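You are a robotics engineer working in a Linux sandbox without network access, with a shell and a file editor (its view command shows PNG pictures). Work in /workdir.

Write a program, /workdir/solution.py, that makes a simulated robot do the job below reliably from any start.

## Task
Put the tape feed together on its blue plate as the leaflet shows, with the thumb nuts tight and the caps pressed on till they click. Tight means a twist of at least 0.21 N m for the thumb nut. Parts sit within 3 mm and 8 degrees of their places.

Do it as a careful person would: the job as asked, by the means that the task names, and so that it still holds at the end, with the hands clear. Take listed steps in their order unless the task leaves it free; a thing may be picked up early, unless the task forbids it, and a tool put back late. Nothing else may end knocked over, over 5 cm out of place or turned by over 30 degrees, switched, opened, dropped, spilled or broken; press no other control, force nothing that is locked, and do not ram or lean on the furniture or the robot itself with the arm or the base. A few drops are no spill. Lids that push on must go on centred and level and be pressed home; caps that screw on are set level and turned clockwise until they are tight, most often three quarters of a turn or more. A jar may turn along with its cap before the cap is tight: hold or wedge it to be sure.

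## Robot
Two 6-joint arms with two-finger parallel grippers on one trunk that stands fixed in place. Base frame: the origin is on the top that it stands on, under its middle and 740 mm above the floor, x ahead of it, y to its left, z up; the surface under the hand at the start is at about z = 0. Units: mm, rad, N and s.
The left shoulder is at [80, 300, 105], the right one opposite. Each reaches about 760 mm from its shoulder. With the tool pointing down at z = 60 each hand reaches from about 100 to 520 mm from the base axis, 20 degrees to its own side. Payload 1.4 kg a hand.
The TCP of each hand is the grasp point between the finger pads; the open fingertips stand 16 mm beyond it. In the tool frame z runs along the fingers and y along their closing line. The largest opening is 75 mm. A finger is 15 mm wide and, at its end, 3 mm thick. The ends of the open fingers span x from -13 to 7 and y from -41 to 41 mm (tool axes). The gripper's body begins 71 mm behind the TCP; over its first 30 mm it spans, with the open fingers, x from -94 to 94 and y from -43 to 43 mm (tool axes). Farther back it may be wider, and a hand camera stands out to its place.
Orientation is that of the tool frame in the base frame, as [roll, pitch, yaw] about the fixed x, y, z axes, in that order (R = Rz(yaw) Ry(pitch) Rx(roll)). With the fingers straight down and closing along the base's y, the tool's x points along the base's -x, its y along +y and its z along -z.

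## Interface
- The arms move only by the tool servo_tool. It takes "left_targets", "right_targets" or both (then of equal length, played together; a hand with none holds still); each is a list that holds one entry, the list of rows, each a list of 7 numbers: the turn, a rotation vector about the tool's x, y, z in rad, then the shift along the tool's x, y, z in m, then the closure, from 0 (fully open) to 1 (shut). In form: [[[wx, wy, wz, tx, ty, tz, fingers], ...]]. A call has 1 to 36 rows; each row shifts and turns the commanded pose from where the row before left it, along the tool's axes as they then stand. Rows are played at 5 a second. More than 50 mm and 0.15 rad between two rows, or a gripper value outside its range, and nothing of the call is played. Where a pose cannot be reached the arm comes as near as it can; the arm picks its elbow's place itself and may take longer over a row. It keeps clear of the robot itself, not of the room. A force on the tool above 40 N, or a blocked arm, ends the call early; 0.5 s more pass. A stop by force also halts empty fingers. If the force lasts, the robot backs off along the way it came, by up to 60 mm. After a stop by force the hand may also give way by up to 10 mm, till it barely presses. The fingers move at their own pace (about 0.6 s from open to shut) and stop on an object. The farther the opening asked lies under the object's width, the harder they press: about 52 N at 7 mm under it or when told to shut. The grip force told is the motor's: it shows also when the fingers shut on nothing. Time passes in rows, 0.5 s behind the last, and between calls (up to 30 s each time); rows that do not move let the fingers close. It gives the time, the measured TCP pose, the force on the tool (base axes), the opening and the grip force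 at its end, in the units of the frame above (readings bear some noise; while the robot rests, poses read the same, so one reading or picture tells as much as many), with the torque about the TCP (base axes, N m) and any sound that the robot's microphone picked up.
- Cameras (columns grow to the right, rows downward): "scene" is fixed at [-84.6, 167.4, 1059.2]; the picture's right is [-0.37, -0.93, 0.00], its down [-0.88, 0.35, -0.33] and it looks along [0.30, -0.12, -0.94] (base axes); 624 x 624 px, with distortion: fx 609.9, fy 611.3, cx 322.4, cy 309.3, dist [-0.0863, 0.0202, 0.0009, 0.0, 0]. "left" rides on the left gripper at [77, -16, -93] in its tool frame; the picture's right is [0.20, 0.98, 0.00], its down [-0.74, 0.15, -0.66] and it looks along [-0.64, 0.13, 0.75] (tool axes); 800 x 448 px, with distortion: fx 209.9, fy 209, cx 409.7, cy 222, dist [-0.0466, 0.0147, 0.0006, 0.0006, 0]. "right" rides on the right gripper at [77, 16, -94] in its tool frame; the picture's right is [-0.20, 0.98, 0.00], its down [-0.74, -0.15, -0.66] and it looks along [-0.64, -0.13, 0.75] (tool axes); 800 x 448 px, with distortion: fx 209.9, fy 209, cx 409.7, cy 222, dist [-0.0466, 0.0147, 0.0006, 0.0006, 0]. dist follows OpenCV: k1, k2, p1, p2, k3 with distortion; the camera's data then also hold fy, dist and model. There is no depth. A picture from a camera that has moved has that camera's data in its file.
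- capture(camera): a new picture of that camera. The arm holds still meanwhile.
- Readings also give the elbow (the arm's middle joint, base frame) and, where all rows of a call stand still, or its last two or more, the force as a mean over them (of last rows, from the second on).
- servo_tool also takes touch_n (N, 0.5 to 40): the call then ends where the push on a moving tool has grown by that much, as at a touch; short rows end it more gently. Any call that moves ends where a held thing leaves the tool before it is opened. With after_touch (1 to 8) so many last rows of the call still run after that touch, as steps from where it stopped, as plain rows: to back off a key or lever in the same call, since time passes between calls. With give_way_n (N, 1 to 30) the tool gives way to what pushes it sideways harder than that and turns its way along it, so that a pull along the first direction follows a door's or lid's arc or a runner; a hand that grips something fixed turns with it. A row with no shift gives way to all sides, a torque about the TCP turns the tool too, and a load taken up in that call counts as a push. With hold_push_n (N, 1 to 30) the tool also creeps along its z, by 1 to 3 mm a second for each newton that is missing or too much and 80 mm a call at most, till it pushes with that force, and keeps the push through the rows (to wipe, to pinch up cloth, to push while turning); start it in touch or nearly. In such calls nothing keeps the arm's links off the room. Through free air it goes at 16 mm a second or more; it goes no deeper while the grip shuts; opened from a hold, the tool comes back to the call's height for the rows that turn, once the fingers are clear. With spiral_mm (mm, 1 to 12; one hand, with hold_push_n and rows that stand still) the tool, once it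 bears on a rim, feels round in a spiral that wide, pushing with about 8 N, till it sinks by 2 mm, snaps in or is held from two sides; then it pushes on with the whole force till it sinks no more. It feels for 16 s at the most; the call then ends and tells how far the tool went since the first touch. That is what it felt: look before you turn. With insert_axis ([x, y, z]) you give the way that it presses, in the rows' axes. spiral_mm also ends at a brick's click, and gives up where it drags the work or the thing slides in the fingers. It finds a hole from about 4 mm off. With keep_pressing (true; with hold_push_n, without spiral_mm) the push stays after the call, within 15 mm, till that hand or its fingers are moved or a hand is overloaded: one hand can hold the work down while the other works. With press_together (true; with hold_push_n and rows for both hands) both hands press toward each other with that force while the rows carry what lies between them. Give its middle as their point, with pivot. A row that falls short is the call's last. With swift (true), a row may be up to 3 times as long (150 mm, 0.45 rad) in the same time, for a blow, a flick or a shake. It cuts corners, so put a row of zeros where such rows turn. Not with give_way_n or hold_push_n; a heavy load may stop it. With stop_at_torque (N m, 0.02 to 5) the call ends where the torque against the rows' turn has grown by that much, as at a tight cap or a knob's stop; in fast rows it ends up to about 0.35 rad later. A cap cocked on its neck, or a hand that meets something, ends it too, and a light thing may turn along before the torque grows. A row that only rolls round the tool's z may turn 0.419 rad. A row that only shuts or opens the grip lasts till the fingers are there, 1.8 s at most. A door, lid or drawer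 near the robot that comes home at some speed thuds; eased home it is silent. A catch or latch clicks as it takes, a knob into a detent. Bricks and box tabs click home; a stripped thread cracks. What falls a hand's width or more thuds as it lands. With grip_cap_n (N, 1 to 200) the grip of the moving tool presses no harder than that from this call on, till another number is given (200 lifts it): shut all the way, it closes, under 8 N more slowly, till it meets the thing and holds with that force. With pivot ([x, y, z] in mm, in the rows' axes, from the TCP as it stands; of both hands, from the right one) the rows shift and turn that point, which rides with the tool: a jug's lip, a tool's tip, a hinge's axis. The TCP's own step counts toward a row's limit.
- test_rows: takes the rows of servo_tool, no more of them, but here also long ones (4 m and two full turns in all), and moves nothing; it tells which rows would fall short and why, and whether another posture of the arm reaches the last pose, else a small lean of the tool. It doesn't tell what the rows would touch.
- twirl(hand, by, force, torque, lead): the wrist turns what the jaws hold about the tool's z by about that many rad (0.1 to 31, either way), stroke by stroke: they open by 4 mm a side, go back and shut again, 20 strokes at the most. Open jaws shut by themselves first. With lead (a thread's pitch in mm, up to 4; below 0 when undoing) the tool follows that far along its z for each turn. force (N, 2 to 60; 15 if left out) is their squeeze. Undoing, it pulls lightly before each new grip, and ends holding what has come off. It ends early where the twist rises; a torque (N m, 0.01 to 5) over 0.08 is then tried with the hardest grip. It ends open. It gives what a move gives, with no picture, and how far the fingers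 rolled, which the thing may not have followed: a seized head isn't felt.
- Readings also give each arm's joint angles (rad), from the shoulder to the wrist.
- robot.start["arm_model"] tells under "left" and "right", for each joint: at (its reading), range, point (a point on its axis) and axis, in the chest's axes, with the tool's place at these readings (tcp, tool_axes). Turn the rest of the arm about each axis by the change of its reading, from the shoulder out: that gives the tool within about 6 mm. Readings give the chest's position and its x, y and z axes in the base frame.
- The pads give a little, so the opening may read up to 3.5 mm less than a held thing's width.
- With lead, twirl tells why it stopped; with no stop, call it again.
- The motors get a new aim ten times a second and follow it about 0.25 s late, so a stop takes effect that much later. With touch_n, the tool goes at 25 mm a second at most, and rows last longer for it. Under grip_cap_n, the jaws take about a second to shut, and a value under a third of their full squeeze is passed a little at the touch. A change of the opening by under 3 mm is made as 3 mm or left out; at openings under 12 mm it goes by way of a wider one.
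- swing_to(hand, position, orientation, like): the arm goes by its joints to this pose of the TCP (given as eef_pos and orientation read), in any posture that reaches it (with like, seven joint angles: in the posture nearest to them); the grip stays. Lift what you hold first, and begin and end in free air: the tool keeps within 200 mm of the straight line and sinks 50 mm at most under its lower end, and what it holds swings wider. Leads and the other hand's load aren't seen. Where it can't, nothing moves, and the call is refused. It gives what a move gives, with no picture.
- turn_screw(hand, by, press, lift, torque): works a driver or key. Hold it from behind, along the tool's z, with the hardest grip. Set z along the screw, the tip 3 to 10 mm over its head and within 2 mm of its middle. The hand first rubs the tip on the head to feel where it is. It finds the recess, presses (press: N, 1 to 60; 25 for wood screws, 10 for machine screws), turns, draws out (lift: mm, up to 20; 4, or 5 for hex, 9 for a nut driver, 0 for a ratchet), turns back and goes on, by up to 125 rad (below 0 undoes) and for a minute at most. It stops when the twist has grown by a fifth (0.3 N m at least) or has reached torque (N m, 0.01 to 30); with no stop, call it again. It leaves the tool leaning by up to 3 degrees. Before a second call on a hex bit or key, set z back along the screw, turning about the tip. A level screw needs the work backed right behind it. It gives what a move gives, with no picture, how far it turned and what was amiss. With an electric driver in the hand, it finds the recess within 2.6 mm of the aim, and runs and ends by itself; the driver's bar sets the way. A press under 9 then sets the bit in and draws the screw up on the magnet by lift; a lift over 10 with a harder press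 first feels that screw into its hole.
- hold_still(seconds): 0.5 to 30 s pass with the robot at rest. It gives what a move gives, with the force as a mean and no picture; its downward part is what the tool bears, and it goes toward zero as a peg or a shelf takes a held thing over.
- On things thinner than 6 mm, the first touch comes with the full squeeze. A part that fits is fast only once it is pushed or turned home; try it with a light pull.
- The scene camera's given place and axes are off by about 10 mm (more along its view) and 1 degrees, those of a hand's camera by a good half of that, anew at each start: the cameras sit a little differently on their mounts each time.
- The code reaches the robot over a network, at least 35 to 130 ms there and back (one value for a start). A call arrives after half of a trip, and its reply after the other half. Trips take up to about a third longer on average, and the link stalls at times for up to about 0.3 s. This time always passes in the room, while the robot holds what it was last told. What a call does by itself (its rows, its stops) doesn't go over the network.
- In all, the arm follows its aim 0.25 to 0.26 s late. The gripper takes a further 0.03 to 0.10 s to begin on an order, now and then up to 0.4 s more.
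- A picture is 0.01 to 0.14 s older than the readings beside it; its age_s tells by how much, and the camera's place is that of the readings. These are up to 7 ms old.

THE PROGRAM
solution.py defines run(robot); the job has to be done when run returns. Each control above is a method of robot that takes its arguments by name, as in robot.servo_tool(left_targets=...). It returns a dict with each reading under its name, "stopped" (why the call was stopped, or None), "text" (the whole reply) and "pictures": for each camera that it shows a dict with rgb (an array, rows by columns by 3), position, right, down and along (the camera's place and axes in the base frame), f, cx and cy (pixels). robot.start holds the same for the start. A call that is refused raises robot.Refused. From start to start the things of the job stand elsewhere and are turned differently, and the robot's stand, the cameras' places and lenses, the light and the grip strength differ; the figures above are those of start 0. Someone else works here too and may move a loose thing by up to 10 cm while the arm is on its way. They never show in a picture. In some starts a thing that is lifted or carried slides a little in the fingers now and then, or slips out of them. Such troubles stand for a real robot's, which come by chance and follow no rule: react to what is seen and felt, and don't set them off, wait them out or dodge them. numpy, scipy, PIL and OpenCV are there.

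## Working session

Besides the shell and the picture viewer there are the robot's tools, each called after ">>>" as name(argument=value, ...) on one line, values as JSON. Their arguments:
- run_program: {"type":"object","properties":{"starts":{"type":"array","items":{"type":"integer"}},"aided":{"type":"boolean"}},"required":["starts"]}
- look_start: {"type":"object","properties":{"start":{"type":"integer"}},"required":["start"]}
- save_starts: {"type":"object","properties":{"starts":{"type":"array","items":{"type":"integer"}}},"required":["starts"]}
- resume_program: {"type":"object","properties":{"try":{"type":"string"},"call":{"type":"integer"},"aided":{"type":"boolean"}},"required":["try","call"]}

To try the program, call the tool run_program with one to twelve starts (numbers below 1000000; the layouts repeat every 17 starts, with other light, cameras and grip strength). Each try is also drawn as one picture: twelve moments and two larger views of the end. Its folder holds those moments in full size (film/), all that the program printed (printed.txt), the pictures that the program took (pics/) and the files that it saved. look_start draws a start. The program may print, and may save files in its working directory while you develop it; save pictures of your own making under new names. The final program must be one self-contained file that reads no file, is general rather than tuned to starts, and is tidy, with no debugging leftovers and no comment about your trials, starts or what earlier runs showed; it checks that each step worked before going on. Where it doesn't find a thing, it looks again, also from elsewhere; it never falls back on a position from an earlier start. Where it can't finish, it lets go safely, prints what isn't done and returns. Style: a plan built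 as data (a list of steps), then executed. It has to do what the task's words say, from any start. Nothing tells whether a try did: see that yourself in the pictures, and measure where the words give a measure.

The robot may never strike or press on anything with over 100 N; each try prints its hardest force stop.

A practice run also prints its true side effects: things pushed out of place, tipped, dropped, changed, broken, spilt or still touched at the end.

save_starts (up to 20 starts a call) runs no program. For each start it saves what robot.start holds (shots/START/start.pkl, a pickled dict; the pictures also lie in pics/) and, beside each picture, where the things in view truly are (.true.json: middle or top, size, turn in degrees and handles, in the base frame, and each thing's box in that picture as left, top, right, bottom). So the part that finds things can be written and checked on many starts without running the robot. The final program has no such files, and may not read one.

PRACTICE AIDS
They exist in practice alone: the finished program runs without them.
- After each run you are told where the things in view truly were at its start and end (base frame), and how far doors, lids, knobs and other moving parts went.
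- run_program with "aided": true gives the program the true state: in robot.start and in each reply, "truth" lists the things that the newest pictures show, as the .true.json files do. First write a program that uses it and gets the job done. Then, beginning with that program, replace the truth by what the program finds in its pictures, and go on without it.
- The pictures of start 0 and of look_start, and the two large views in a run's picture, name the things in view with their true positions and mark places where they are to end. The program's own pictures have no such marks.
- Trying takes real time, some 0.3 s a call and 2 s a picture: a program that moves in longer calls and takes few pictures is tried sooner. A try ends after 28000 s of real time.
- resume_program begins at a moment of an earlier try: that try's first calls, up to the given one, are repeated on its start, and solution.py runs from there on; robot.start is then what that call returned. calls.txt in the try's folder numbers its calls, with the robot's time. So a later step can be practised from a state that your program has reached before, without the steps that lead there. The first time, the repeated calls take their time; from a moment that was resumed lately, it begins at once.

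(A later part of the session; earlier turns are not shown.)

```bash
cd /workdir && ls && wc -l src/*.py && cat mk.sh
```

```text
dev
mk.sh
old
pics
runs
shots
solution.py
src
start0
v
  277 src/a_geometry.py
  134 src/b_kit.py
  360 src/c_vision.py
  137 src/d_model.py
  245 src/e_hand.py
  197 src/f_bench.py
  212 src/g_plan.py
  275 src/h_steps.py
  141 src/i_run.py
 1978 total
#!/bin/bash
cd /workdir; cat src/*.py "$@" > solution.py; python -c "import ast;ast.parse(open('solution.py').read())"
```

```bash
cd /workdir && cat src/a_geometry.py src/b_kit.py
```

```text
"""Puts the tape feed together on its blue plate, in the order of the leaflet.

Lengths are in mm and angles in rad. Things are found by fitting their outlines to the pictures.
The plate, whose shape is known, serves to work out where each hand truly is.
"""
import itertools
from contextlib import suppress
from dataclasses import dataclass, field, replace
from functools import cache, cached_property

import cv2
import numpy as np

UP = np.array([0.0, 0.0, 1.0])
AMPLE = 20.0


# ---------------------------------------------------------------- poses and shapes

def turn(vector):
    """Rotation matrix of a rotation vector."""
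    return cv2.Rodrigues(np.asarray(vector, float))[0]


def turn_vector(R):
    """Rotation vector of a rotation matrix."""
    axis = np.array([R[2, 1] - R[1, 2], R[0, 2] - R[2, 0], R[1, 0] - R[0, 1]]) / 2
    sine, cosine = np.linalg.norm(axis), (np.trace(R) - 1) / 2
    if cosine < -0.99:
        return cv2.Rodrigues(R)[0].ravel()
    return axis * (np.arctan2(sine, cosine) / sine if sine > 1e-9 else 1.0)


def turn_onto(a, b):
    """The shortest rotation that takes the unit vector a to the unit vector b."""
    axis = np.cross(a, b)
    sine = np.linalg.norm(axis)
    return turn(axis / sine * np.arctan2(sine, a @ b)) if sine > 1e-9 else np.eye(3)


def wrap(angle, period=2 * np.pi):
    return (angle + period / 2) % period - period / 2


def unit(v):
    return v / np.maximum(np.linalg.norm(v, axis=-1, keepdims=True), 1e-9)


def heading(bearing):
    return np.array([np.cos(bearing), np.sin(bearing), 0.0])


def leaning(bearing, lean):
    """The turn that swings the lower end of an upright thing toward that bearing."""
    return turn(heading(bearing - np.pi / 2) * lean)


def flat_gap(a, b):
    """Distance between two points as seen from above."""
    return float(np.hypot(a[0] - b[0], a[1] - b[1]))


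class Pose:
    """A rigid placing: a @ b chains two of them, and pose(points) maps points."""

    def __init__(self, p=(0, 0, 0), R=None):
        self.p = np.array(p, float)
        self.R = np.eye(3) if R is None else R

    @staticmethod
    def upright(p, yaw=0.0):
        return Pose(p, turn(UP * yaw))

    def __call__(self, points):
        return np.asarray(points, float) @ self.R.T + self.p

    def __matmul__(self, other):
        return Pose(self(other.p), self.R @ other.R)

    @property
    def inverse(self):
        return Pose(-self.p @ self.R, self.R.T)

    @property
    def yaw(self):
        return float(np.arctan2(-self.R[0, 1], self.R[1, 1]))

    @property
    def tilt(self):
        return float(np.arccos(np.clip(self.R[2, 2], -1, 1)))

    @property
    def leans(self):
        return self.tilt > 0.1

    def facing(self, yaw):
        """With the same origin and z axis, and turned to that yaw."""
        return Pose(self.p, turn_onto(UP, self.R[:, 2]) @ turn(UP * yaw))

    def shifted(self, by):
        return Pose(self.p + by, self.R)

    def nudged(self, twist):
        """Shifted by twist[:3] and turned by twist[3:] about its own origin, in the outer axes."""
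        return Pose(self.p + twist[:3], turn(twist[3:]) @ self.R)

    def twist_to(self, other):
        return np.r_[other.p - self.p, turn_vector(other.R @ self.R.T)]


def segment(a, b, step):
    """Points and tangents along a straight edge."""
    a, b = np.array(a, float), np.array(b, float)
    count = max(1, int(np.linalg.norm(b - a) / step))
    points = a + (b - a) * ((np.arange(count) + 0.5) / count)[:, None]
    return points, np.tile(unit(b - a), (count, 1))


def circle(x, y, z, r, step):
    """Points and tangents round a level circle."""
    count = max(10, int(2 * np.pi * r / step))
    angle = np.arange(count) * 2 * np.pi / count
    c, s = np.cos(angle), np.sin(angle)
    return np.c_[x + r * c, y + r * s, np.full(count, z)], np.c_[-s, c, np.zeros(count)]


@dataclass(frozen=True)
class Drum:
    """An upright cylinder."""
    r: float
    z0: float
    z1: float
    x: float = 0.0
    y: float = 0.0

    def distance(self, points):
        radial = np.hypot(points[:, 0] - self.x, points[:, 1] - self.y) - self.r
        axial = np.maximum(self.z0 - points[:, 2], points[:, 2] - self.z1)
        return np.hypot(np.maximum(radial, 0), np.maximum(axial, 0)) + np.minimum(np.maximum(radial, axial), 0)

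    def cuts(self, eye, points, swell):
        """Which of the lines from the eye to the points pass through it."""
        o, d = eye[:2] - (self.x, self.y), points - eye + 1e-9
        a, b = (d[:, :2] ** 2).sum(1), d[:, :2] @ o
        square = b * b - a * (o @ o - (self.r + swell) ** 2)
        root = np.sqrt(np.maximum(square, 0))
        ends = (np.array([[self.z0 - swell], [self.z1 + swell]]) - eye[2]) / d[:, 2]
        enter = np.maximum(np.maximum((-b - root) / a, ends.min(0)), 0)
        leave = np.minimum(np.minimum((root - b) / a, ends.max(0)), 1)
        return (square > 0) & (enter < leave)

    def edges(self, eye, step):
        found = [circle(self.x, self.y, z, self.r, step) for z in (self.z0, self.z1)]
        away = flat_gap(eye, (self.x, self.y))
        if away > self.r and self.z1 - self.z0 > 5:
            for sign in (-1, 1):
                angle = np.arctan2(eye[1] - self.y, eye[0] - self.x) + sign * np.arccos(self.r / away)
                x, y = self.x + self.r * np.cos(angle), self.y + self.r * np.sin(angle)
                found.append(segment((x, y, self.z0), (x, y, self.z1), step * 1.5))
        return found


class Dome(Drum):
    """Stands for a low dome, which shows edges only from the side."""

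    def edges(self, eye, step):
        return super().edges(eye, step) if abs(unit(eye)[2]) < 0.3 else []


class Prism:
    """A convex solid between two level rectangles, each given as (x0, x1, y0, y1, z)."""

    def __init__(self, one, other):
        self.corners = np.array([[(x0, y0, z), (x1, y0, z), (x1, y1, z), (x0, y1, z)]
                                 for x0, x1, y0, y1, z in (one, other)], float)
        a, b = self.corners
        self.z1 = max(one[4], other[4])
        normals = np.vstack([np.cross(np.roll(a, -1, 0) - a, b - a), UP, UP])
        anchors = np.vstack([a, a[0], b[0]])
        inward = ((self.corners.mean((0, 1)) - anchors) * normals).sum(1) > 0
        self.normals = unit(np.where(inward[:, None], -normals, normals))
        self.offsets = (self.normals * anchors).sum(1)

    def distance(self, points):
        return (points @ self.normals.T - self.offsets).max(1)

    def cuts(self, eye, points, swell):
        """Which of the lines from the eye to the points pass through it."""
        rate = (points - eye) @ self.normals.T + 1e-9
        meet = (self.offsets + swell - self.normals @ eye) / rate
        return np.where(rate < 0, meet, 0).max(1) < np.minimum(np.where(rate > 0, meet, 1).min(1), 1)

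    def edges(self, eye, step):
        a, b = self.corners
        return [segment(p, q, step) for i in range(4)
                for p, q in ((a[i - 1], a[i]), (b[i - 1], b[i]), (a[i], b[i]))]


def block(x0, x1, y0, y1, z0, z1):
    return Prism((x0, x1, y0, y1, z0), (x0, x1, y0, y1, z1))


class Tipped:
    """A solid that has been tipped over into a pose."""
    z1 = np.inf

    def __init__(self, solid, pose):
        self.solid, self.pose, self.back = solid, pose, pose.inverse

    def distance(self, points):
        return self.solid.distance(self.back(points))

    def cuts(self, eye, points, swell):
        return self.solid.cuts(self.back(eye), self.back(points), swell)

    def edges(self, eye, step):
        return [(self.pose(points), tangents @ self.back.R) for points, tangents in self.solid.edges(self.back(eye), step)]


@dataclass(eq=False)
class Shape:
    """Solids in their own frame, the colours they may show and the circles (x, y, z, r) drawn on them."""
    solids: list
    hues: str = 'black'
    marks: list = field(default_factory=list)

    @cached_property
    def points(self):
        return self.edges(np.zeros(3), 7)[0]

    @cached_property
    def bounds(self):
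        return self.points.min(0), self.points.max(0)

    @cached_property
    def round(self):
        return all(isinstance(solid, Drum) and solid.x == solid.y == 0 for solid in self.solids)

    @property
    def height(self):
        return self.bounds[1][2]

    def cuts(self, eye, points, swell):
        return np.any([solid.cuts(eye, points, swell) for solid in self.solids], axis=0)

    def edges(self, eye, step):
        found = [edge for solid in self.solids for edge in solid.edges(eye, step)]
        found += [circle(*mark, step) for mark in self.marks]
        return np.vstack([edge[0] for edge in found]), np.vstack([edge[1] for edge in found])


@dataclass(eq=False)
class Body:
    """A shape that stands somewhere."""
    shape: Shape
    pose: Pose

    @property
    def points(self):
        return self.pose(self.shape.points)

    @property
    def middle(self):
        return self.pose(UP * self.shape.height / 2)

    def gap(self, points, floor):
        """How near the nearest of the points comes to those of its solids that rise above the floor."""
        local, (low, high) = self.pose.inverse(points), self.shape.bounds
        local = local[((local > low - AMPLE) & (local < high + AMPLE)).all(1)]
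        solids = [solid for solid in self.shape.solids if len(local) and self.pose.p[2] + solid.z1 > floor]
        return min([AMPLE] + [solid.distance(local).min() for solid in solids])

    def cuts(self, eye, points, swell):
        back = self.pose.inverse
        return self.shape.cuts(back(eye), back(points), swell)


# ---------------------------------------------------------------- the kit and the gripper

# Colours as (log red/green, log blue/green, log brightness) against the green top, each with its spread.
HUES = {
    'top': ((0.0, -0.01, -0.15), (0.05, 0.06, 0.6)),
    'blue': ((0.03, 0.30, 0.0), (0.04, 0.06, 0.6)),
    'steel': ((0.12, 0.20, 0.5), (0.03, 0.04, 0.35)),
    'black': ((0.12, 0.19, -0.85), (0.08, 0.09, 0.3)),
    'white': ((0.15, 0.11, 0.6), (0.03, 0.035, 0.35)),
    'cream': ((0.2, -0.02, 0.55), (0.04, 0.06, 0.4)),
    'brass': ((0.3, -0.75, 0.3), (0.13, 0.28, 0.6)),
    'orange': ((0.78, -0.5, 0.4), (0.12, 0.16, 0.5)),
    'green': ((-0.52, -0.18, -0.3), (0.16, 0.08, 0.5)),
    'red': ((1.0, 0.05, 0.2), (0.25, 0.12, 0.5)),
}

DECK = 12.0
SPINDLE, NEAR_GUIDE, FAR_GUIDE = (15.2, 80.75), (-48.25, 18.2), (45.35, -12.0)
NEAR_AXLE, FAR_AXLE, PINS = (-27.1, -66.3), (27.3, -66.3), ((-19.2, -116.7), (19.2, -116.7))
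PLATE = Shape([block(-74.9, 74.9, -130, 130, 0, DECK), block(-11.6, 11.6, 130, 152.4, 0, 4.2),
               block(-11.6, 11.6, -152.4, -130, 0, 4.2), Drum(3.8, DECK, 74.9, *SPINDLE)]
              + [Drum(r, DECK, z, *at) for at in (NEAR_GUIDE, FAR_GUIDE) for r, z in ((8.8, 19.9), (3.8, 53.5))]
              + [Drum(r, DECK, z, *at) for at in (NEAR_AXLE, FAR_AXLE) for r, z in ((6.4, 44.2), (3.8, 70.4))]
              + [Drum(2.8, DECK, 27, *at) for at in PINS], 'blue')
# The leaflet's face, and the room that it takes up together with its stand.
SHEET = Shape([Prism((0, 0.5, -211.5, 211.5, 5.5), (151, 151.5, -211.5, 211.5, 268))], 'cream white')
LEAFLET = Shape([Prism((-3, 200, -211.5, 211.5, 0), (151, 200, -211.5, 211.5, 268))])


@dataclass(frozen=True)
class Grip:
    """A way to take a part: its width there, the fingertips' height, the hand's turn and how far short of the middle.

    With a skew or a slant the fingers come down that far off square, and turn the part as they shut.
    spare is how much wider than the part they are opened.
    """
    width: float
    tips: float
    yaw: float = 0.0
    back: float = 0.0
    skew: float = 0.0
    slant: float = 0.0
    spare: float = 24.0

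    @property
    def twist(self):
        """How the part moves as the fingers shut."""
        point = self.tips * UP - self.back * heading(self.yaw)
        return Pose(point, turn(self.skew * UP) @ turn(self.slant * heading(self.yaw))) @ Pose(-point)


@dataclass(eq=False)
class Kind(Shape):
    """A kind of part, with the origin in the middle of its foot. One that lies on its side knows its upright kind.

    Its ends are solids that show only when it lies on its side.
    """
    name: str = ''
    grips: list = field(default_factory=list)
    soft: bool = False
    upright: 'Kind' = None
    ends: tuple = ()

    @cached_property
    def period(self):
        """The turn after which a part that is not round looks the same again."""
        return np.pi if abs(self.points[:, 0].mean()) < 0.2 else 2 * np.pi

    @property
    def makeshifts(self):
        """Grips that do for getting a part out of a tight or far place."""
        tight, reach = replace(self.grips[0], spare=12), self.bounds[1][0] - 9
        if self.round or self.upright:
            return [tight] + [replace(tight, tips=tight.tips + 1.5 + tight.width / 12, slant=way * 0.22) for way in (-1, 1)]
        return [tight] + [replace(self.grips[0], back=min(reach, 25), skew=way * 0.33, slant=way * 0.22 * (tight.tips > 6))
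                          for way in (0, -1, 1)]

    @cached_property
    def on_its_side(self):
        """This kind as it lies when it has tipped over about its last grip's closing line, with its top toward x."""
        grip = self.grips[-1]
        R = turn([0, np.pi / 2, 0]) @ turn(-grip.yaw * UP)
        pose = Pose((-min(self.height / 2, 12), 0, -(self.points @ R[2]).min()), R)
        return Kind([Tipped(solid, pose) for solid in (*self.solids, *self.ends)], self.hues, [], self.name + ' on its side',
                    [Grip(grip.width, pose.p[2] - 7, yaw) for yaw in (0, np.pi)], self.soft, self)


WASHER = Kind([Drum(20.05, 0, 8)], 'red', [(0, 0, 8, 4.5)], 'brake washer', [Grip(40, 1.5)], soft=True)
PLATTER = Kind([Drum(38.9, 1.8, 2.4), Drum(11.75, 2.4, 23)], 'steel white', [(0, 0, 23, 4.5)], 'platter', [Grip(24, 7)])
REEL = Kind([Drum(29, 0, 19)], 'cream white', [(0, 0, 19, 15.6)], 'reel', [Grip(57.5, 4)])
KEEPER = Kind([Drum(35, 0, 3), Drum(11.8, 3, 16)], 'black', [(0, 0, 16, 4.5)], 'keeper', [Grip(23.5, 5.5)])
BUSH = Kind([Drum(11.9, 0, 10)], 'brass', [(0, 0, 10, 7.1)], 'bush', [Grip(24, 2)])
DRIVE_ROLLER, PINCH_ROLLER = (Kind([Drum(25.6, 0, 22)], hue, [(0, 0, 22, 13.7), (0, 0, 22, 7.1)], name, [Grip(51, 5)])
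                              for hue, name in (('green', 'drive roller'), ('orange', 'pinch roller')))
BRIDGE = Kind([block(-43.8, 43.8, -13, 13, 9.4, 10)], 'steel white', [(x, 0, 10, 4.6) for x in (-27.1, 27.1)],
              'bridge', [Grip(26, 2)])
GUIDE_ROLLER = Kind([Drum(16, 0, 2), Drum(12, 2, 22), Drum(16, 22, 24)], 'white cream steel', [(0, 0, 24, 4.5)],
                    'guide roller', [Grip(32, 1)])
TAPE_GUIDE = Kind([block(-28.2, 28.2, -9, 9, 0, 20), block(-11, -2.3, -9, 9, 20, 40), block(2.3, 11, -9, 9, 20, 40)],
                  'brass', [(x, 0, 20, 3.6) for x in (-19.2, 19.2)], 'tape guide', [Grip(18, 8), Grip(56.4, 5, np.pi / 2)])
NUT = Kind([Drum(7, 0, 4.8), Drum(13.5, 4.8, 15)], 'brass', [(0, 0, 15, 4.15)], 'thumb nut', [Grip(27.5, 5)])
CAP = Kind([Drum(8.95, 0, 12.9)], 'red', [], 'cap', [Grip(17.7, 2)], ends=(Drum(4.2, 0, 0), Dome(5, 12.9, 15.4)))

# A finger in the tool frame, from its tip up: z, x of its far edge, y of its inner and outer face.
FINGER_LEVELS = ((16, -4.2, 0.1, 2.56), (0, -18.5, 0.16, 5.45), (-11.7, -29.1, 0.94, 7.54),
                 (-32, -47.3, 2.17, 15.97), (-54, -75, 3.3, 25.1), (-71, -94, 3.3, 25.1))
FINGER_FRONT, FINGER_TIP, WIDEST = 7.0, 16.0, 75.0


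def fingers(opening):
    """Both fingers in the tool frame."""
    def section(level, sign):
        z, far, inner, outer = level
        return far, FINGER_FRONT, sign * (opening / 2 + inner), sign * (opening / 2 + outer), z
    return Shape([Prism(section(a, sign), section(b, sign))
                  for sign in (-1, 1) for a, b in zip(FINGER_LEVELS, FINGER_LEVELS[1:])])


@cache
def gripper_points(opening, outward):
    """Points on the fingers, body, camera and wrist of the left (outward 1) or right gripper, in the tool frame."""
    levels, points = np.array(FINGER_LEVELS[::-1]), []
    for z in (16, 12, 7, 1, -6, -13, -21, -30, -39, -48, -58):
        far, inner, outer = (np.interp(z, levels[:, 0], levels[:, i]) for i in (1, 2, 3))
        points += [(x, sign * (opening / 2 + y), z) for x in np.linspace(far, FINGER_FRONT, int((19 - far) / 7))
                   for y in (inner, outer) for sign in (-1, 1)]
    half = max(44, opening / 2 + 26)
    points += itertools.product(range(-96, 17, 14), np.linspace(-half, half, 9), [-70])
    points += itertools.product((-96, -40, 16), (-half, 0, half), [-85])
    points += itertools.product((66, 81, 96), np.array([0, 16, 32]) * -outward, (-82, -100, -116))
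    points += [(x, -12 * outward, -95) for x in (25, 38, 52)]
    return np.vstack([points] + [circle(-42, 0, z, 34, 20)[0] for z in (-105, -135, -170, -210)])
```

```bash
cd /workdir && cat src/c_vision.py src/d_model.py
```

```text
# ---------------------------------------------------------------- pictures

CELL = 4


def level_grid(xs, ys):
    """Points on the top between these bounds, in rows along x."""
    x, y = np.meshgrid(np.arange(*xs, CELL), np.arange(*ys, CELL))
    return np.stack([x, y, 0.0 * x], -1)


TOP = level_grid((-40, 760), (-700, 700))


def camera_pose(picture):
    """The camera's pose as the picture tells it."""
    u, _, v = np.linalg.svd(np.array([picture['right'], picture['down'], picture['along']], float).T)
    return Pose(picture['position'], u @ v)


def stiffness(shift, spin):
    """Information matrix of a pose that is known to within these spreads (one, or one per axis)."""
    return np.diag(1 / np.r_[np.broadcast_to(shift, 3), np.broadcast_to(spin, 3)] ** 2)


def carry(lever):
    """Takes a twist about one point to the same motion as a twist about a point that lies a lever away."""
    matrix = np.eye(6)
    matrix[:3, 3:] = np.cross(np.eye(3), lever).T
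    return matrix


def sample(image, pixels):
    pixels = pixels.astype(np.float32)
    return cv2.remap(image, pixels[..., 0], pixels[..., 1], cv2.INTER_LINEAR, borderMode=cv2.BORDER_REPLICATE)


class Shot:
    """A picture, where it was taken from, and which colour each pixel shows."""

    def __init__(self, picture, pose):
        self.pose = pose
        self.focal = np.array([picture['f'], picture.get('fy', picture['f'])], float)
        self.centre = np.array([picture['cx'], picture['cy']], float)
        self.distortion = np.r_[np.array(picture.get('dist', []), float), np.zeros(5)][:5]
        rgb = np.asarray(picture['rgb'], np.float32)
        self.size = np.array(rgb.shape[1::-1])
        self.tone = (rgb / 255) ** 1.6
        self.hues = self._classify(np.log(cv2.GaussianBlur(rgb, (0, 0), 0.7) + 3))

    def _classify(self, logs):
        pixels = self.project(level_grid((60, 560), (-480, 360))[::2, ::2])
        top = sample(logs, pixels)[self.shows(pixels)]
        if len(top) < 50:
            top = logs[::8, ::8].reshape(-1, 3)
        green = top[:, 1] - (top[:, 0] + top[:, 2]) / 2
        logs = logs - np.median(top[green > np.percentile(green, 85) - 0.07], axis=0)
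        red, green, blue = cv2.split(logs)
        traits = red - green, blue - green, np.maximum(np.maximum(red, green), blue)
        best, hues = np.full(red.shape, 16, np.float32), np.full(red.shape, -1, np.int8)
        for index, (means, spreads) in enumerate(HUES.values()):
            gap = sum(((trait - mean) / spread) ** 2 for trait, mean, spread in zip(traits, means, spreads))
            hues[gap < best] = index
            best = np.minimum(best, gap)
        return hues

    def mask(self, hues):
        return np.isin(self.hues, [list(HUES).index(hue) for hue in hues.split()]).astype(np.float32)

    def from_above(self, hues, points):
        """How much of these colours the picture shows at each of a grid of points."""
        pixels = self.project(points)
        return sample(self.mask(hues), pixels) * self.shows(pixels)

    def clear_of(self, bodies):
        """Which pixels show none of these bodies."""
        pixels = np.mgrid[1:self.size[0]:3, 1:self.size[1]:3].T
        ground, clear = self.on_level(pixels, 0), np.ones(pixels.shape[:2], np.uint8)
        for body in bodies:
            clear[body.cuts(self.pose.p, ground, 3).reshape(clear.shape)] = 0
        return cv2.resize(clear, self.size, interpolation=cv2.INTER_NEAREST)

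    def blobs(self, hues, clear):
        """The convex outlines of the patches of these colours, and of the pieces that they fall into at their necks."""
        mask, found = self.mask(hues).astype(np.uint8), []
        for neck in (2, 4, 8, 14):
            disc = cv2.getStructuringElement(cv2.MORPH_ELLIPSE if neck > 2 else cv2.MORPH_RECT, (neck, neck))
            rims = cv2.findContours(cv2.morphologyEx(mask, cv2.MORPH_OPEN, disc), cv2.RETR_EXTERNAL, cv2.CHAIN_APPROX_SIMPLE)[0]
            mask = cv2.drawContours(mask, rims, -1, 1, cv2.FILLED) * clear
            hulls = (cv2.convexHull(rim).astype(np.float32) - 0.5 for rim in rims)
            found += [hull for hull in hulls if cv2.contourArea(hull) > 20 and all(overlap(hull, other) < 0.6 for other in found)]
        return found

    def hull(self, body):
        return cv2.convexHull(self.project(body.points).astype(np.float32))

    def project(self, points):
        local = (points - self.pose.p) @ self.pose.R
        x, y = (np.clip(local[..., i] / np.maximum(local[..., 2], 1e-3), -4, 4) for i in (0, 1))
        k1, k2, p1, p2, k3 = self.distortion
        r2 = x * x + y * y
        gain = 1 + r2 * (k1 + r2 * (k2 + r2 * k3))
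        bent = np.stack([x * gain + 2 * p1 * x * y + p2 * (r2 + 2 * x * x),
                         y * gain + p1 * (r2 + 2 * y * y) + 2 * p2 * x * y], -1)
        return np.where(local[..., 2:] > 1, bent * self.focal + self.centre, -1e4)

    def on_level(self, pixels, z):
        """Where the lines of sight of these pixels meet the level z; not a number where they never do."""
        matrix = np.array([[self.focal[0], 0, self.centre[0]], [0, self.focal[1], self.centre[1]], [0, 0, 1]])
        flat = cv2.undistortPointsIter(np.asarray(pixels, float).reshape(-1, 1, 2), matrix, self.distortion,
                                       None, None, (cv2.TERM_CRITERIA_COUNT, 30, 0))[:, 0]
        rays = np.c_[flat, np.ones(len(flat))] @ self.pose.R.T
        return self.pose.p + rays * ((z - self.pose.p[2]) / np.where(rays[:, 2] < -0.05, rays[:, 2], np.nan))[:, None]

    def grain(self, point):
        """How many mm a pixel spans at that point."""
        return float(np.linalg.norm(point - self.pose.p) / self.focal[0])

    def shows(self, pixels, margin=3):
        return ((pixels > margin) & (pixels < self.size - 1 - margin)).all(-1)


class Outline:
    """Points on those edges of a body that a shot should show, each with the direction across its edge.

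    On the silhouette that direction points outward.
    """

    def __init__(self, shot, body, screens):
        shape, eye = body.shape, body.pose.inverse(shot.pose.p)
        pixel = np.linalg.norm(eye) / shot.focal[0]
        points, tangents = shape.edges(eye, 1.6 * pixel)
        world = body.pose(points)
        pixels = shot.project(world)
        keep = shot.shows(pixels, 4) & ~shape.cuts(eye, points, -0.25)
        self.expected = int(keep.sum())
        for screen in screens:
            keep &= ~screen.cuts(shot.pose.p, world + 4 * unit(shot.pose.p - world), pixel)
        self.points, self.pixels, world = points[keep], pixels[keep], world[keep]
        across = unit(np.cross(tangents[keep], self.points - eye)) * pixel
        hits = [shape.cuts(eye, eye + 3 * (self.points + by * across - eye), 0) for by in (0.2, -0.2, 2.5, -2.5)]
        self.rim = hits[0] != hits[1]
        across[hits[0] & self.rim] *= -1
        along = shot.project(world + 0.1 * tangents[keep] @ body.pose.R.T) - self.pixels
        self.weights = np.minimum(np.linalg.norm(along, axis=1) * 10 * pixel, 1) * (self.rim | (hits[2] & hits[3]))
        self.normals = unit(along[:, ::-1] * (-1, 1))
        outward = shot.project(body.pose(self.points + across)) - self.pixels
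        self.normals[(outward * self.normals).sum(1) < 0] *= -1

    def profiles(self, image, steps):
        lines = self.pixels[:, None] + self.normals[:, None] * steps[:, None]
        sideways = (self.normals[:, ::-1] * (-0.8, 0.8))[:, None]
        return (sample(image, lines - sideways) + sample(image, lines) + sample(image, lines + sideways)) / 3

    def colour_steps(self, mask, reach):
        """How far out from each silhouette point the body's colour ends, and how clearly."""
        steps = np.arange(-reach - 3.0, reach + 3.5)
        sums = np.cumsum(np.pad(self.profiles(mask, steps), ((0, 0), (1, 0))), axis=1)
        drops = (sums[:, 3:-4] - sums[:, :-7] - sums[:, 7:] + sums[:, 4:-3]) / 3
        best = (drops - 0.3 * np.abs(steps[3:-3]) / reach).argmax(1)
        return steps[3:-3][best], self.rim * (drops[np.arange(len(best)), best] > 0.5)

    def sharp_steps(self, tone, reach):
        """How far across from each point the picture has an edge, to a fraction of a pixel, and how clearly."""
        steps = np.arange(-reach - 1.75, reach + 2, 0.5)
        lines = self.profiles(tone, steps)
        slopes = np.linalg.norm(lines[:, 3:] - lines[:, :-3], axis=2)
        middles, rows = steps[:-3] + 0.75, np.arange(len(lines))
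        peaks = (slopes[:, 2:-2] >= slopes[:, 1:-3]) & (slopes[:, 2:-2] >= slopes[:, 3:-1])
        score = peaks * slopes[:, 2:-2] * np.exp(-(middles[2:-2] / reach) ** 2 * 1.5)
        best = score.argmax(1) + 2
        before, peak, after = (slopes[rows, best + i] for i in (-2, 0, 2))
        offsets = middles[best] + np.clip(0.5 * (after - before) / np.maximum(2 * peak - before - after, 1e-6), -0.6, 0.6)
        contrast = peak / (np.linalg.norm(lines[rows, best + 1] + lines[rows, best + 2], axis=1) / 2 + 0.06)
        return offsets, peaks.any(1) * np.clip((contrast - 0.06) / 0.12, 0, 1)


@dataclass
class Fit:
    """A pose that was fitted to a picture, and how well the picture bears it out."""
    pose: Pose
    information: np.ndarray
    support: float = 0.0
    colour: float = 0.0
    share: float = 0.0
    detail: float = 0.0


def fit_body(shot, body, prior, screens=(), coarse=(5,), fine=(2.5, 1.5, 1.5), start=None, select=None):
    """Moves a body till its edges lie on those in the picture: by its colour first, then finely.

    coarse and fine tell how many pixels to search in each round. The prior holds the body to where it was given,
    and select may rule out points of its shape.
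    """
    pose, mask = start or body.pose, shot.mask(body.shape.hues)
    if body.shape.round:
        spin = np.r_[0, 0, 0, body.pose.R[:, 2]]
        prior = prior + 1e8 * np.outer(spin, spin)
    for stage, reach in enumerate((*coarse, *fine)):
        outline = Outline(shot, Body(body.shape, pose), screens)
        if len(outline.points) < 8:
            return Fit(body.pose, np.zeros((6, 6)))
        wanted = outline.weights * (select(outline.points) if select else 1)
        sides = outline.profiles(mask, np.array([-3.0, -2, 2, 3]))
        coloured = sides[:, :2].max(1) > sides[:, 2:].min(1) + 0.3
        if stage < len(coarse):
            offsets, trust = outline.colour_steps(mask, reach)
        else:
            offsets, trust = outline.sharp_steps(shot.tone, reach)
            trust = trust * np.where(outline.rim & ~coloured, 0.15, 1)
        targets, swell = outline.pixels + outline.normals * offsets[:, None], 0.0
        for _ in range(4):
            world = pose(outline.points)
            pixels = shot.project(world)
            misses = ((targets - pixels) * outline.normals).sum(1) - swell * outline.rim
            rates = ((shot.project(world[:, None] + 0.01 * np.eye(3)) - pixels[:, None]) * outline.normals[:, None]).sum(2) * 100
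            rates = np.c_[rates, np.cross(world - pose.p, rates), outline.rim]
            weights = wanted * trust / ((reach / 4) ** 2 + misses ** 2) / 3
            seen = rates.T @ (rates * weights[:, None])
            firmness = 1 / 0.12 ** 2 + 2 * seen[6, 6]
            seen[6, 6] += firmness
            pull = rates.T @ (weights * misses) + np.r_[prior @ pose.twist_to(body.pose), -swell * firmness]
            step = np.linalg.solve(seen + np.pad(prior, (0, 1)), pull)
            pose, swell = pose.nudged(step[:6]), swell + step[6]
    borne = (np.abs(misses) < max(0.75, 0.75 / shot.grain(pose.p))) & (trust > 0.02)
    return Fit(pose, seen[:6, :6] - np.outer(seen[:6, 6], seen[6, :6]) / seen[6, 6],
               support=float(wanted @ borne / max(wanted.sum(), 1e-6)),
               colour=float(wanted @ (outline.rim & coloured) / max(wanted @ outline.rim, 1e-6)),
               share=len(outline.points) / max(outline.expected, 1),
               detail=float(wanted @ (borne & ~outline.rim) / max(wanted.sum(), 1e-6)))


def best_fit(shot, body, prior, screens=(), reach=8, start=None):
    """The better of two fits: one that goes by the body's colour first, and one by edges alone."""
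    coarse = [by for by in (reach, reach / 2, reach / 5) if by > 4]
    fits = (fit_body(shot, body, prior, screens, coarse, start=start),
            fit_body(shot, body, prior, screens, (), (5, 3, 2, 1.5, 1.5), start))
    return max(fits, key=lambda fit: fit.support + 0.4 * fit.colour)


def camera_doubt(shot, body, shift, spin):
    """The prior for a body whose pose is known, in a picture whose camera is known only to within these spreads."""
    lever = carry(shot.pose.p - body.pose.p)
    return lever.T @ stiffness(shift, spin) @ lever


def find_plate(shots):
    """How clearly (up to 1) these views show a blue patch of the plate's size, and its pose up to half a turn."""
    blue = sum(shot.from_above('blue', TOP + DECK * UP) - shot.from_above('top white cream', TOP + DECK * UP) for shot in shots)
    around, found = level_grid((-184, 185), (-184, 185)), []
    for yaw in np.arange(-np.pi / 2, np.pi / 2, 0.04):
        beyond = (np.abs(around @ turn(UP * yaw))[..., :2] - (75, 130)).max(-1)
        deck, border = beyond < 0, (beyond > 8) & (beyond < 28)
        match = cv2.filter2D(blue.clip(-1, 1), -1, deck / deck.sum() - border / border.sum(), borderType=cv2.BORDER_CONSTANT) / 2
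        found.append((match.max(), Pose.upright(TOP.reshape(-1, 3)[match.argmax()], yaw)))
    return max(found, key=lambda entry: entry[0])


def rough_fit(shot, plate, screens, shift, spin):
    """Fits the plate to a picture whose camera may be far off, by about these spreads."""
    prior, patch = camera_doubt(shot, plate, shift, spin), find_plate([shot])[1]
    fits = [best_fit(shot, plate, prior, screens, 40, start) for start in (plate.pose, Pose(patch.p, plate.pose.R))]
    fits = [best_fit(shot, plate, prior, screens, 12, start) for start in (*(fit.pose for fit in fits), Pose(patch.p, plate.pose.R))]
    return max(fits, key=lambda fit: fit.support)


def find_leaflet(views):
    """The leaflet's pose, or None, from shots and their screens that are given in the plate's frame."""
    behind = level_grid((80, 330), (-420, 420))
    bare, paper = (sum(shot.from_above(hues, behind) for shot, _ in views) for hues in ('top', SHEET.hues))
    margin = cv2.morphologyEx((paper > 2 * bare + 2).astype(np.uint8), cv2.MORPH_OPEN, np.ones((30, 2), np.uint8))
    if not margin.any():
        return None
    x, y, _ = behind[margin > 0].T
    y = y[x < x.min() + 30]
    pose, prior = Pose((x.min() - 12, (y.min() + y.max()) / 2, 0)), stiffness([6, 10, 0.05], [3e-4, 3e-4, 0.03])
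    for shot, screens in views:
        fit = fit_body(shot, Body(SHEET, pose), prior, screens, (16, 8, 4), select=lambda points: points[:, 2] < 150)
        if fit.support > 0.6:
            pose, prior = fit.pose, prior + fit.information / 100
    return pose


def overlap(one, other):
    """How much of the area of two convex outlines they share."""
    areas = cv2.contourArea(one), cv2.contourArea(other)
    shared = min(cv2.intersectConvexConvex(one, other)[0], *areas)
    return shared / max(sum(areas) - shared, 1e-6)


def centroid(hull):
    moments = cv2.moments(hull)
    return np.array([moments['m10'], moments['m01']]) / moments['m00']


@dataclass(eq=False)
class Part(Body):
    """A loose part, how well a picture bore it out, how many mm a pixel spanned, and how much of it is inner detail."""
    score: float = 0.0
    grain: float = np.inf
    detail: float = 0.0


def match_part(shot, guess, screens, reach=5):
    """The part fitted to the picture near where it is guessed to be. One that leans has more play, and so counts for less."""
    height, tilt, worth = (5, 0.2, 0.88) if guess.pose.leans else (1.5, 0.004, 1)
    fit = best_fit(shot, guess, stiffness([15, 15, height], [tilt, tilt, 0.2]), screens, reach)
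    outline = Outline(shot, Body(guess.shape, fit.pose), screens) if fit.share > 0.4 else None
    if outline is None or not outline.rim.any():
        return Part(guess.shape, guess.pose)
    alone = outline.profiles(shot.mask('top blue'), np.array([3.0]))[outline.rim].mean()
    score = worth * fit.support * fit.colour * min(1, alone / 0.6) * min(1, fit.share / 0.85)
    return Part(guess.shape, fit.pose, score, shot.grain(fit.pose.p), fit.detail)


def likely_poses(shot, kind, blob, middle, level, may_lean):
    """The poses in which a part with about that middle, resting on that level, best fills a patch of the picture."""
    def try_out(turns):
        guesses = [Body(kind, Pose((*middle[:2], level - min(0, *kind.points @ R[2])), R)) for R in turns]
        for guess in guesses:
            guess.pose.p += middle - shot.on_level(centroid(shot.hull(guess)), middle[2])[0]
        return guesses, np.array([overlap(blob, shot.hull(guess)) for guess in guesses])

    turns = [turn(UP * yaw) for yaw in ([0] if kind.round else np.arange(0, kind.period, np.pi / 12))]
    guesses, likeness = try_out(turns)
    likeness *= likeness >= np.maximum(np.roll(likeness, 1), np.roll(likeness, -1))
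    yield from (guesses[i] for i in np.argsort(-likeness)[:4 if kind.upright else 1] if likeness[i] > 0.4)
    if may_lean and likeness.max() > 0.2:
        guesses, likeness = try_out(leaning(bearing, tilt) @ R for R in turns for tilt in (0.3, 0.65, 1.0)
                                    for bearing in np.arange(8) * np.pi / 4)
        yield from (guesses[i] for i in np.argsort(-likeness)[:5] if likeness[i] > 0.55)


def guess_parts(shot, kind, may_lean, blobs, plate, screens, grain):
    """Where patches of its colour and size hint at a part of this kind that rests on the top or on the plate."""
    for blob in blobs:
        level = DECK * (plate.gap(shot.on_level(centroid(blob), DECK + kind.height / 2) * (1, 1, 0), 0) <= 0)
        middle = shot.on_level(centroid(blob), level + kind.height / 2)
        if shot.grain(middle) < grain and not any(screen.cuts(shot.pose.p, middle, 0)[0] for screen in screens):
            yield from likely_poses(shot, kind, blob, middle[0], level, may_lean)


def find_parts(shot, kinds, fallen, plate, screens, grain, expected):
    """The loose parts that a picture shows, as far off as a pixel spans less than the grain.

    Kinds that may have fallen are looked for on their sides and leaning on things, too.
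    """
    matches = [match_part(shot, part, screens, 20) for part in expected]
    clear = shot.clear_of(screen for screen in screens if screen.shape is not PLATE)
    matches += [match_part(shot, guess, screens, 8 if guess.pose.leans else 5)
                for kind in kinds + [kind.on_its_side for kind in kinds if kind in fallen]
                for guess in guess_parts(shot, kind, kind in fallen, shot.blobs(kind.hues, clear), plate, screens, grain)]
    found = []
    for part in sorted(matches, key=lambda part: -part.score * (1 + part.detail / 2)):
        if part.score > 0.4 and all(flat_gap(part.middle, other.middle) > 17 and overlap(shot.hull(part), shot.hull(other)) < 0.45
                                    for other in found):
            found.append(part)
    return found


# ---------------------------------------------------------------- where the hands truly are

SIDES = ('left', 'right')
JOINTS = [0, 1, 3, 4, 5, 6]


def read_pose(reply, side):
    roll, pitch, yaw = reply[side + '_orientation']
    return Pose(reply[side + '_eef_pos'], turn([0, 0, yaw]) @ turn([0, pitch, 0]) @ turn([roll, 0, 0]))


class Chain:
    """The joints of an arm, as its readings have them."""

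    def __init__(self, start, side):
        model, chest = start['arm_model'][side], np.array(start['chest position'], float)
        axes = np.array(start['chest axes'], float)
        self.home, self.limits = np.array(model['at'])[JOINTS], np.array(model['range'])[JOINTS]
        self.points = np.array(model['point'])[JOINTS] @ axes + chest
        self.axes = unit(np.array(model['axis'])[JOINTS] @ axes)
        u, _, v = np.linalg.svd((np.array(model['tool_axes']) @ axes).T)
        self.tool = Pose(np.array(model['tcp']) @ axes + chest, u @ v)

    def forward(self, angles):
        """The tool's pose, and the twist that each joint gives it."""
        R, shift, axes, points = np.eye(3), np.zeros(3), [], []
        for axis, point, angle in zip(self.axes, self.points, angles - self.home):
            axes.append(R @ axis)
            points.append(R @ point + shift)
            R = R @ turn(axis * angle)
            shift = points[-1] - R @ point
        pose, axes = Pose(shift, R) @ self.tool, np.array(axes)
        return pose, np.vstack([np.cross(axes, pose.p - np.array(points)).T, axes.T])

    def bearing(self, point):
        return float(np.arctan2(*(point - self.points[0])[1::-1]))

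    def solve(self, pose, angles=None):
        """Joint angles for a pose, or None."""
        if angles is None:
            angles, bearing = self.home.copy(), self.bearing(pose.p)
            angles[0] = bearing * self.axes[0, 2]
            angles[5] = wrap(pose.yaw - bearing) * np.sign(self.axes[5, 2])
        scale = np.array([1, 1, 1, 200, 200, 200.0])
        for _ in range(25):
            at, twists = self.forward(angles)
            miss, twists = at.twist_to(pose) * scale, twists * scale[:, None]
            if miss @ miss < 1e-3:
                return angles
            step = np.linalg.solve(twists.T @ twists + 10 * np.eye(6), twists.T @ miss)
            angles = angles + step / max(1, np.abs(step).max() / 0.5)
        return None

    def slack(self, angles):
        """How far the nearest joint is from its end, or the elbow from being stretched."""
        ends = np.minimum(angles - self.limits[:, 0], self.limits[:, 1] - angles)
        return float(min(ends.min(), angles[2] - 0.45))


class Calibration:
    """The errors of both arms' joints and camera mounts, and the plate's pose, fitted to all views so far.

    Per arm the unknowns are six joint offsets, the sag of four joints and the twist of the camera's mount.
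    Then come the height and lean of the robot's stand, and the plate's shift and turn.
    """
    ARM = np.r_[0.015, 0.015, 0.02, 0.05, 0.05, 0.05, [0.012] * 4, [5.0] * 3, [0.008] * 3]
    SPREADS = np.r_[ARM, ARM, 3, 0.02, 0.02, 40, 40, 0.08]
    PLAY = stiffness(0.45, 0.0028)

    def __init__(self, start, plate):
        self.chains = {side: Chain(start, side) for side in SIDES}
        self.mounts = {side: read_pose(start, side).inverse @ camera_pose(start['pictures'][side]) for side in SIDES}
        self.first_plate, self.values, self.views = plate, np.zeros(len(self.SPREADS)), []

    def _own(self, side):
        return SIDES.index(side) * len(self.ARM) + np.arange(len(self.ARM))

    @property
    def plate(self):
        x, y, yaw = self.values[-3:]
        return self.first_plate.nudged(np.array([x, y, 0, 0, 0, yaw]))

    @property
    def stand(self):
        """The robot as it truly stands on the top."""
        return Pose().nudged(np.r_[0, 0, self.values[-6:-3], 0])

    def mount(self, side):
        """The camera in the tool frame."""
        return self.mounts[side].nudged(self.values[self._own(side)[10:]])

    def errors(self, side, angles):
        """True less read joint angles."""
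        own, twists = self.values[self._own(side)], self.chains[side].forward(angles)[1]
        return own[:6] - np.r_[0, own[6:10] * twists[2, 1:5] / 300, 0]

    def forward(self, side, angles):
        """The true pose of a tool at these joint readings."""
        return self.stand @ self.chains[side].forward(angles + self.errors(side, angles))[0]

    def tool(self, side, read, angles):
        """The true pose of a tool that is read as given."""
        return self.forward(side, angles) @ self.chains[side].forward(angles)[0].inverse @ read

    def add(self, side, fit, camera, reading=None):
        """Takes in a fit of the plate (with the arm's reading) or of the fingers, made for that camera pose."""
        local = np.kron(np.eye(2), camera.R.T)
        self.views.append((side, camera.inverse @ fit.pose, local @ fit.information @ local.T, reading))
        for _ in range(2):
            total, pull = np.diag(1 / self.SPREADS ** 2), -self.values / self.SPREADS ** 2
            for view in self.views:
                miss, rates, weight = self._compare(*view)
                weight = weight / (1 + miss @ weight @ miss / 25)
                total += rates.T @ weight @ rates
                pull += rates.T @ weight @ miss
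            self.values = self.values + np.linalg.solve(total, pull)

    def _compare(self, side, seen, information, reading):
        """The twist from the expected to the seen camera pose, its rates with the unknowns, and its weight."""
        own, rates = self._own(side), np.zeros((6, len(self.values)))
        tool, target = (self.tool(side, *reading), self.plate) if reading else (Pose(), Pose())
        camera = tool @ self.mount(side)
        rates[:, own[10:]] = np.kron(np.eye(2), tool.R)
        axes, to_target = np.kron(np.eye(2), camera.R), carry(target.p - camera.p)
        weight = to_target.T @ axes @ information @ axes.T @ to_target
        play = stiffness(0.1, 0.001)
        if reading:
            twists = self.chains[side].forward(reading[1])[1]
            rates[:, own[:6]] = carry(camera.p - tool.p) @ twists
            rates[:, own[6:10]] = -rates[:, own[1:5]] * twists[2, 1:5] / 300
            rates[:, -6:-3] = carry(camera.p)[:, 2:5]
            rates[:, -3:] = -carry(camera.p - target.p)[:, [0, 1, 5]]
            play = self.PLAY
        weight = weight - weight @ np.linalg.solve(weight + play, weight)
        return camera.twist_to(target @ seen.inverse), rates, weight
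```

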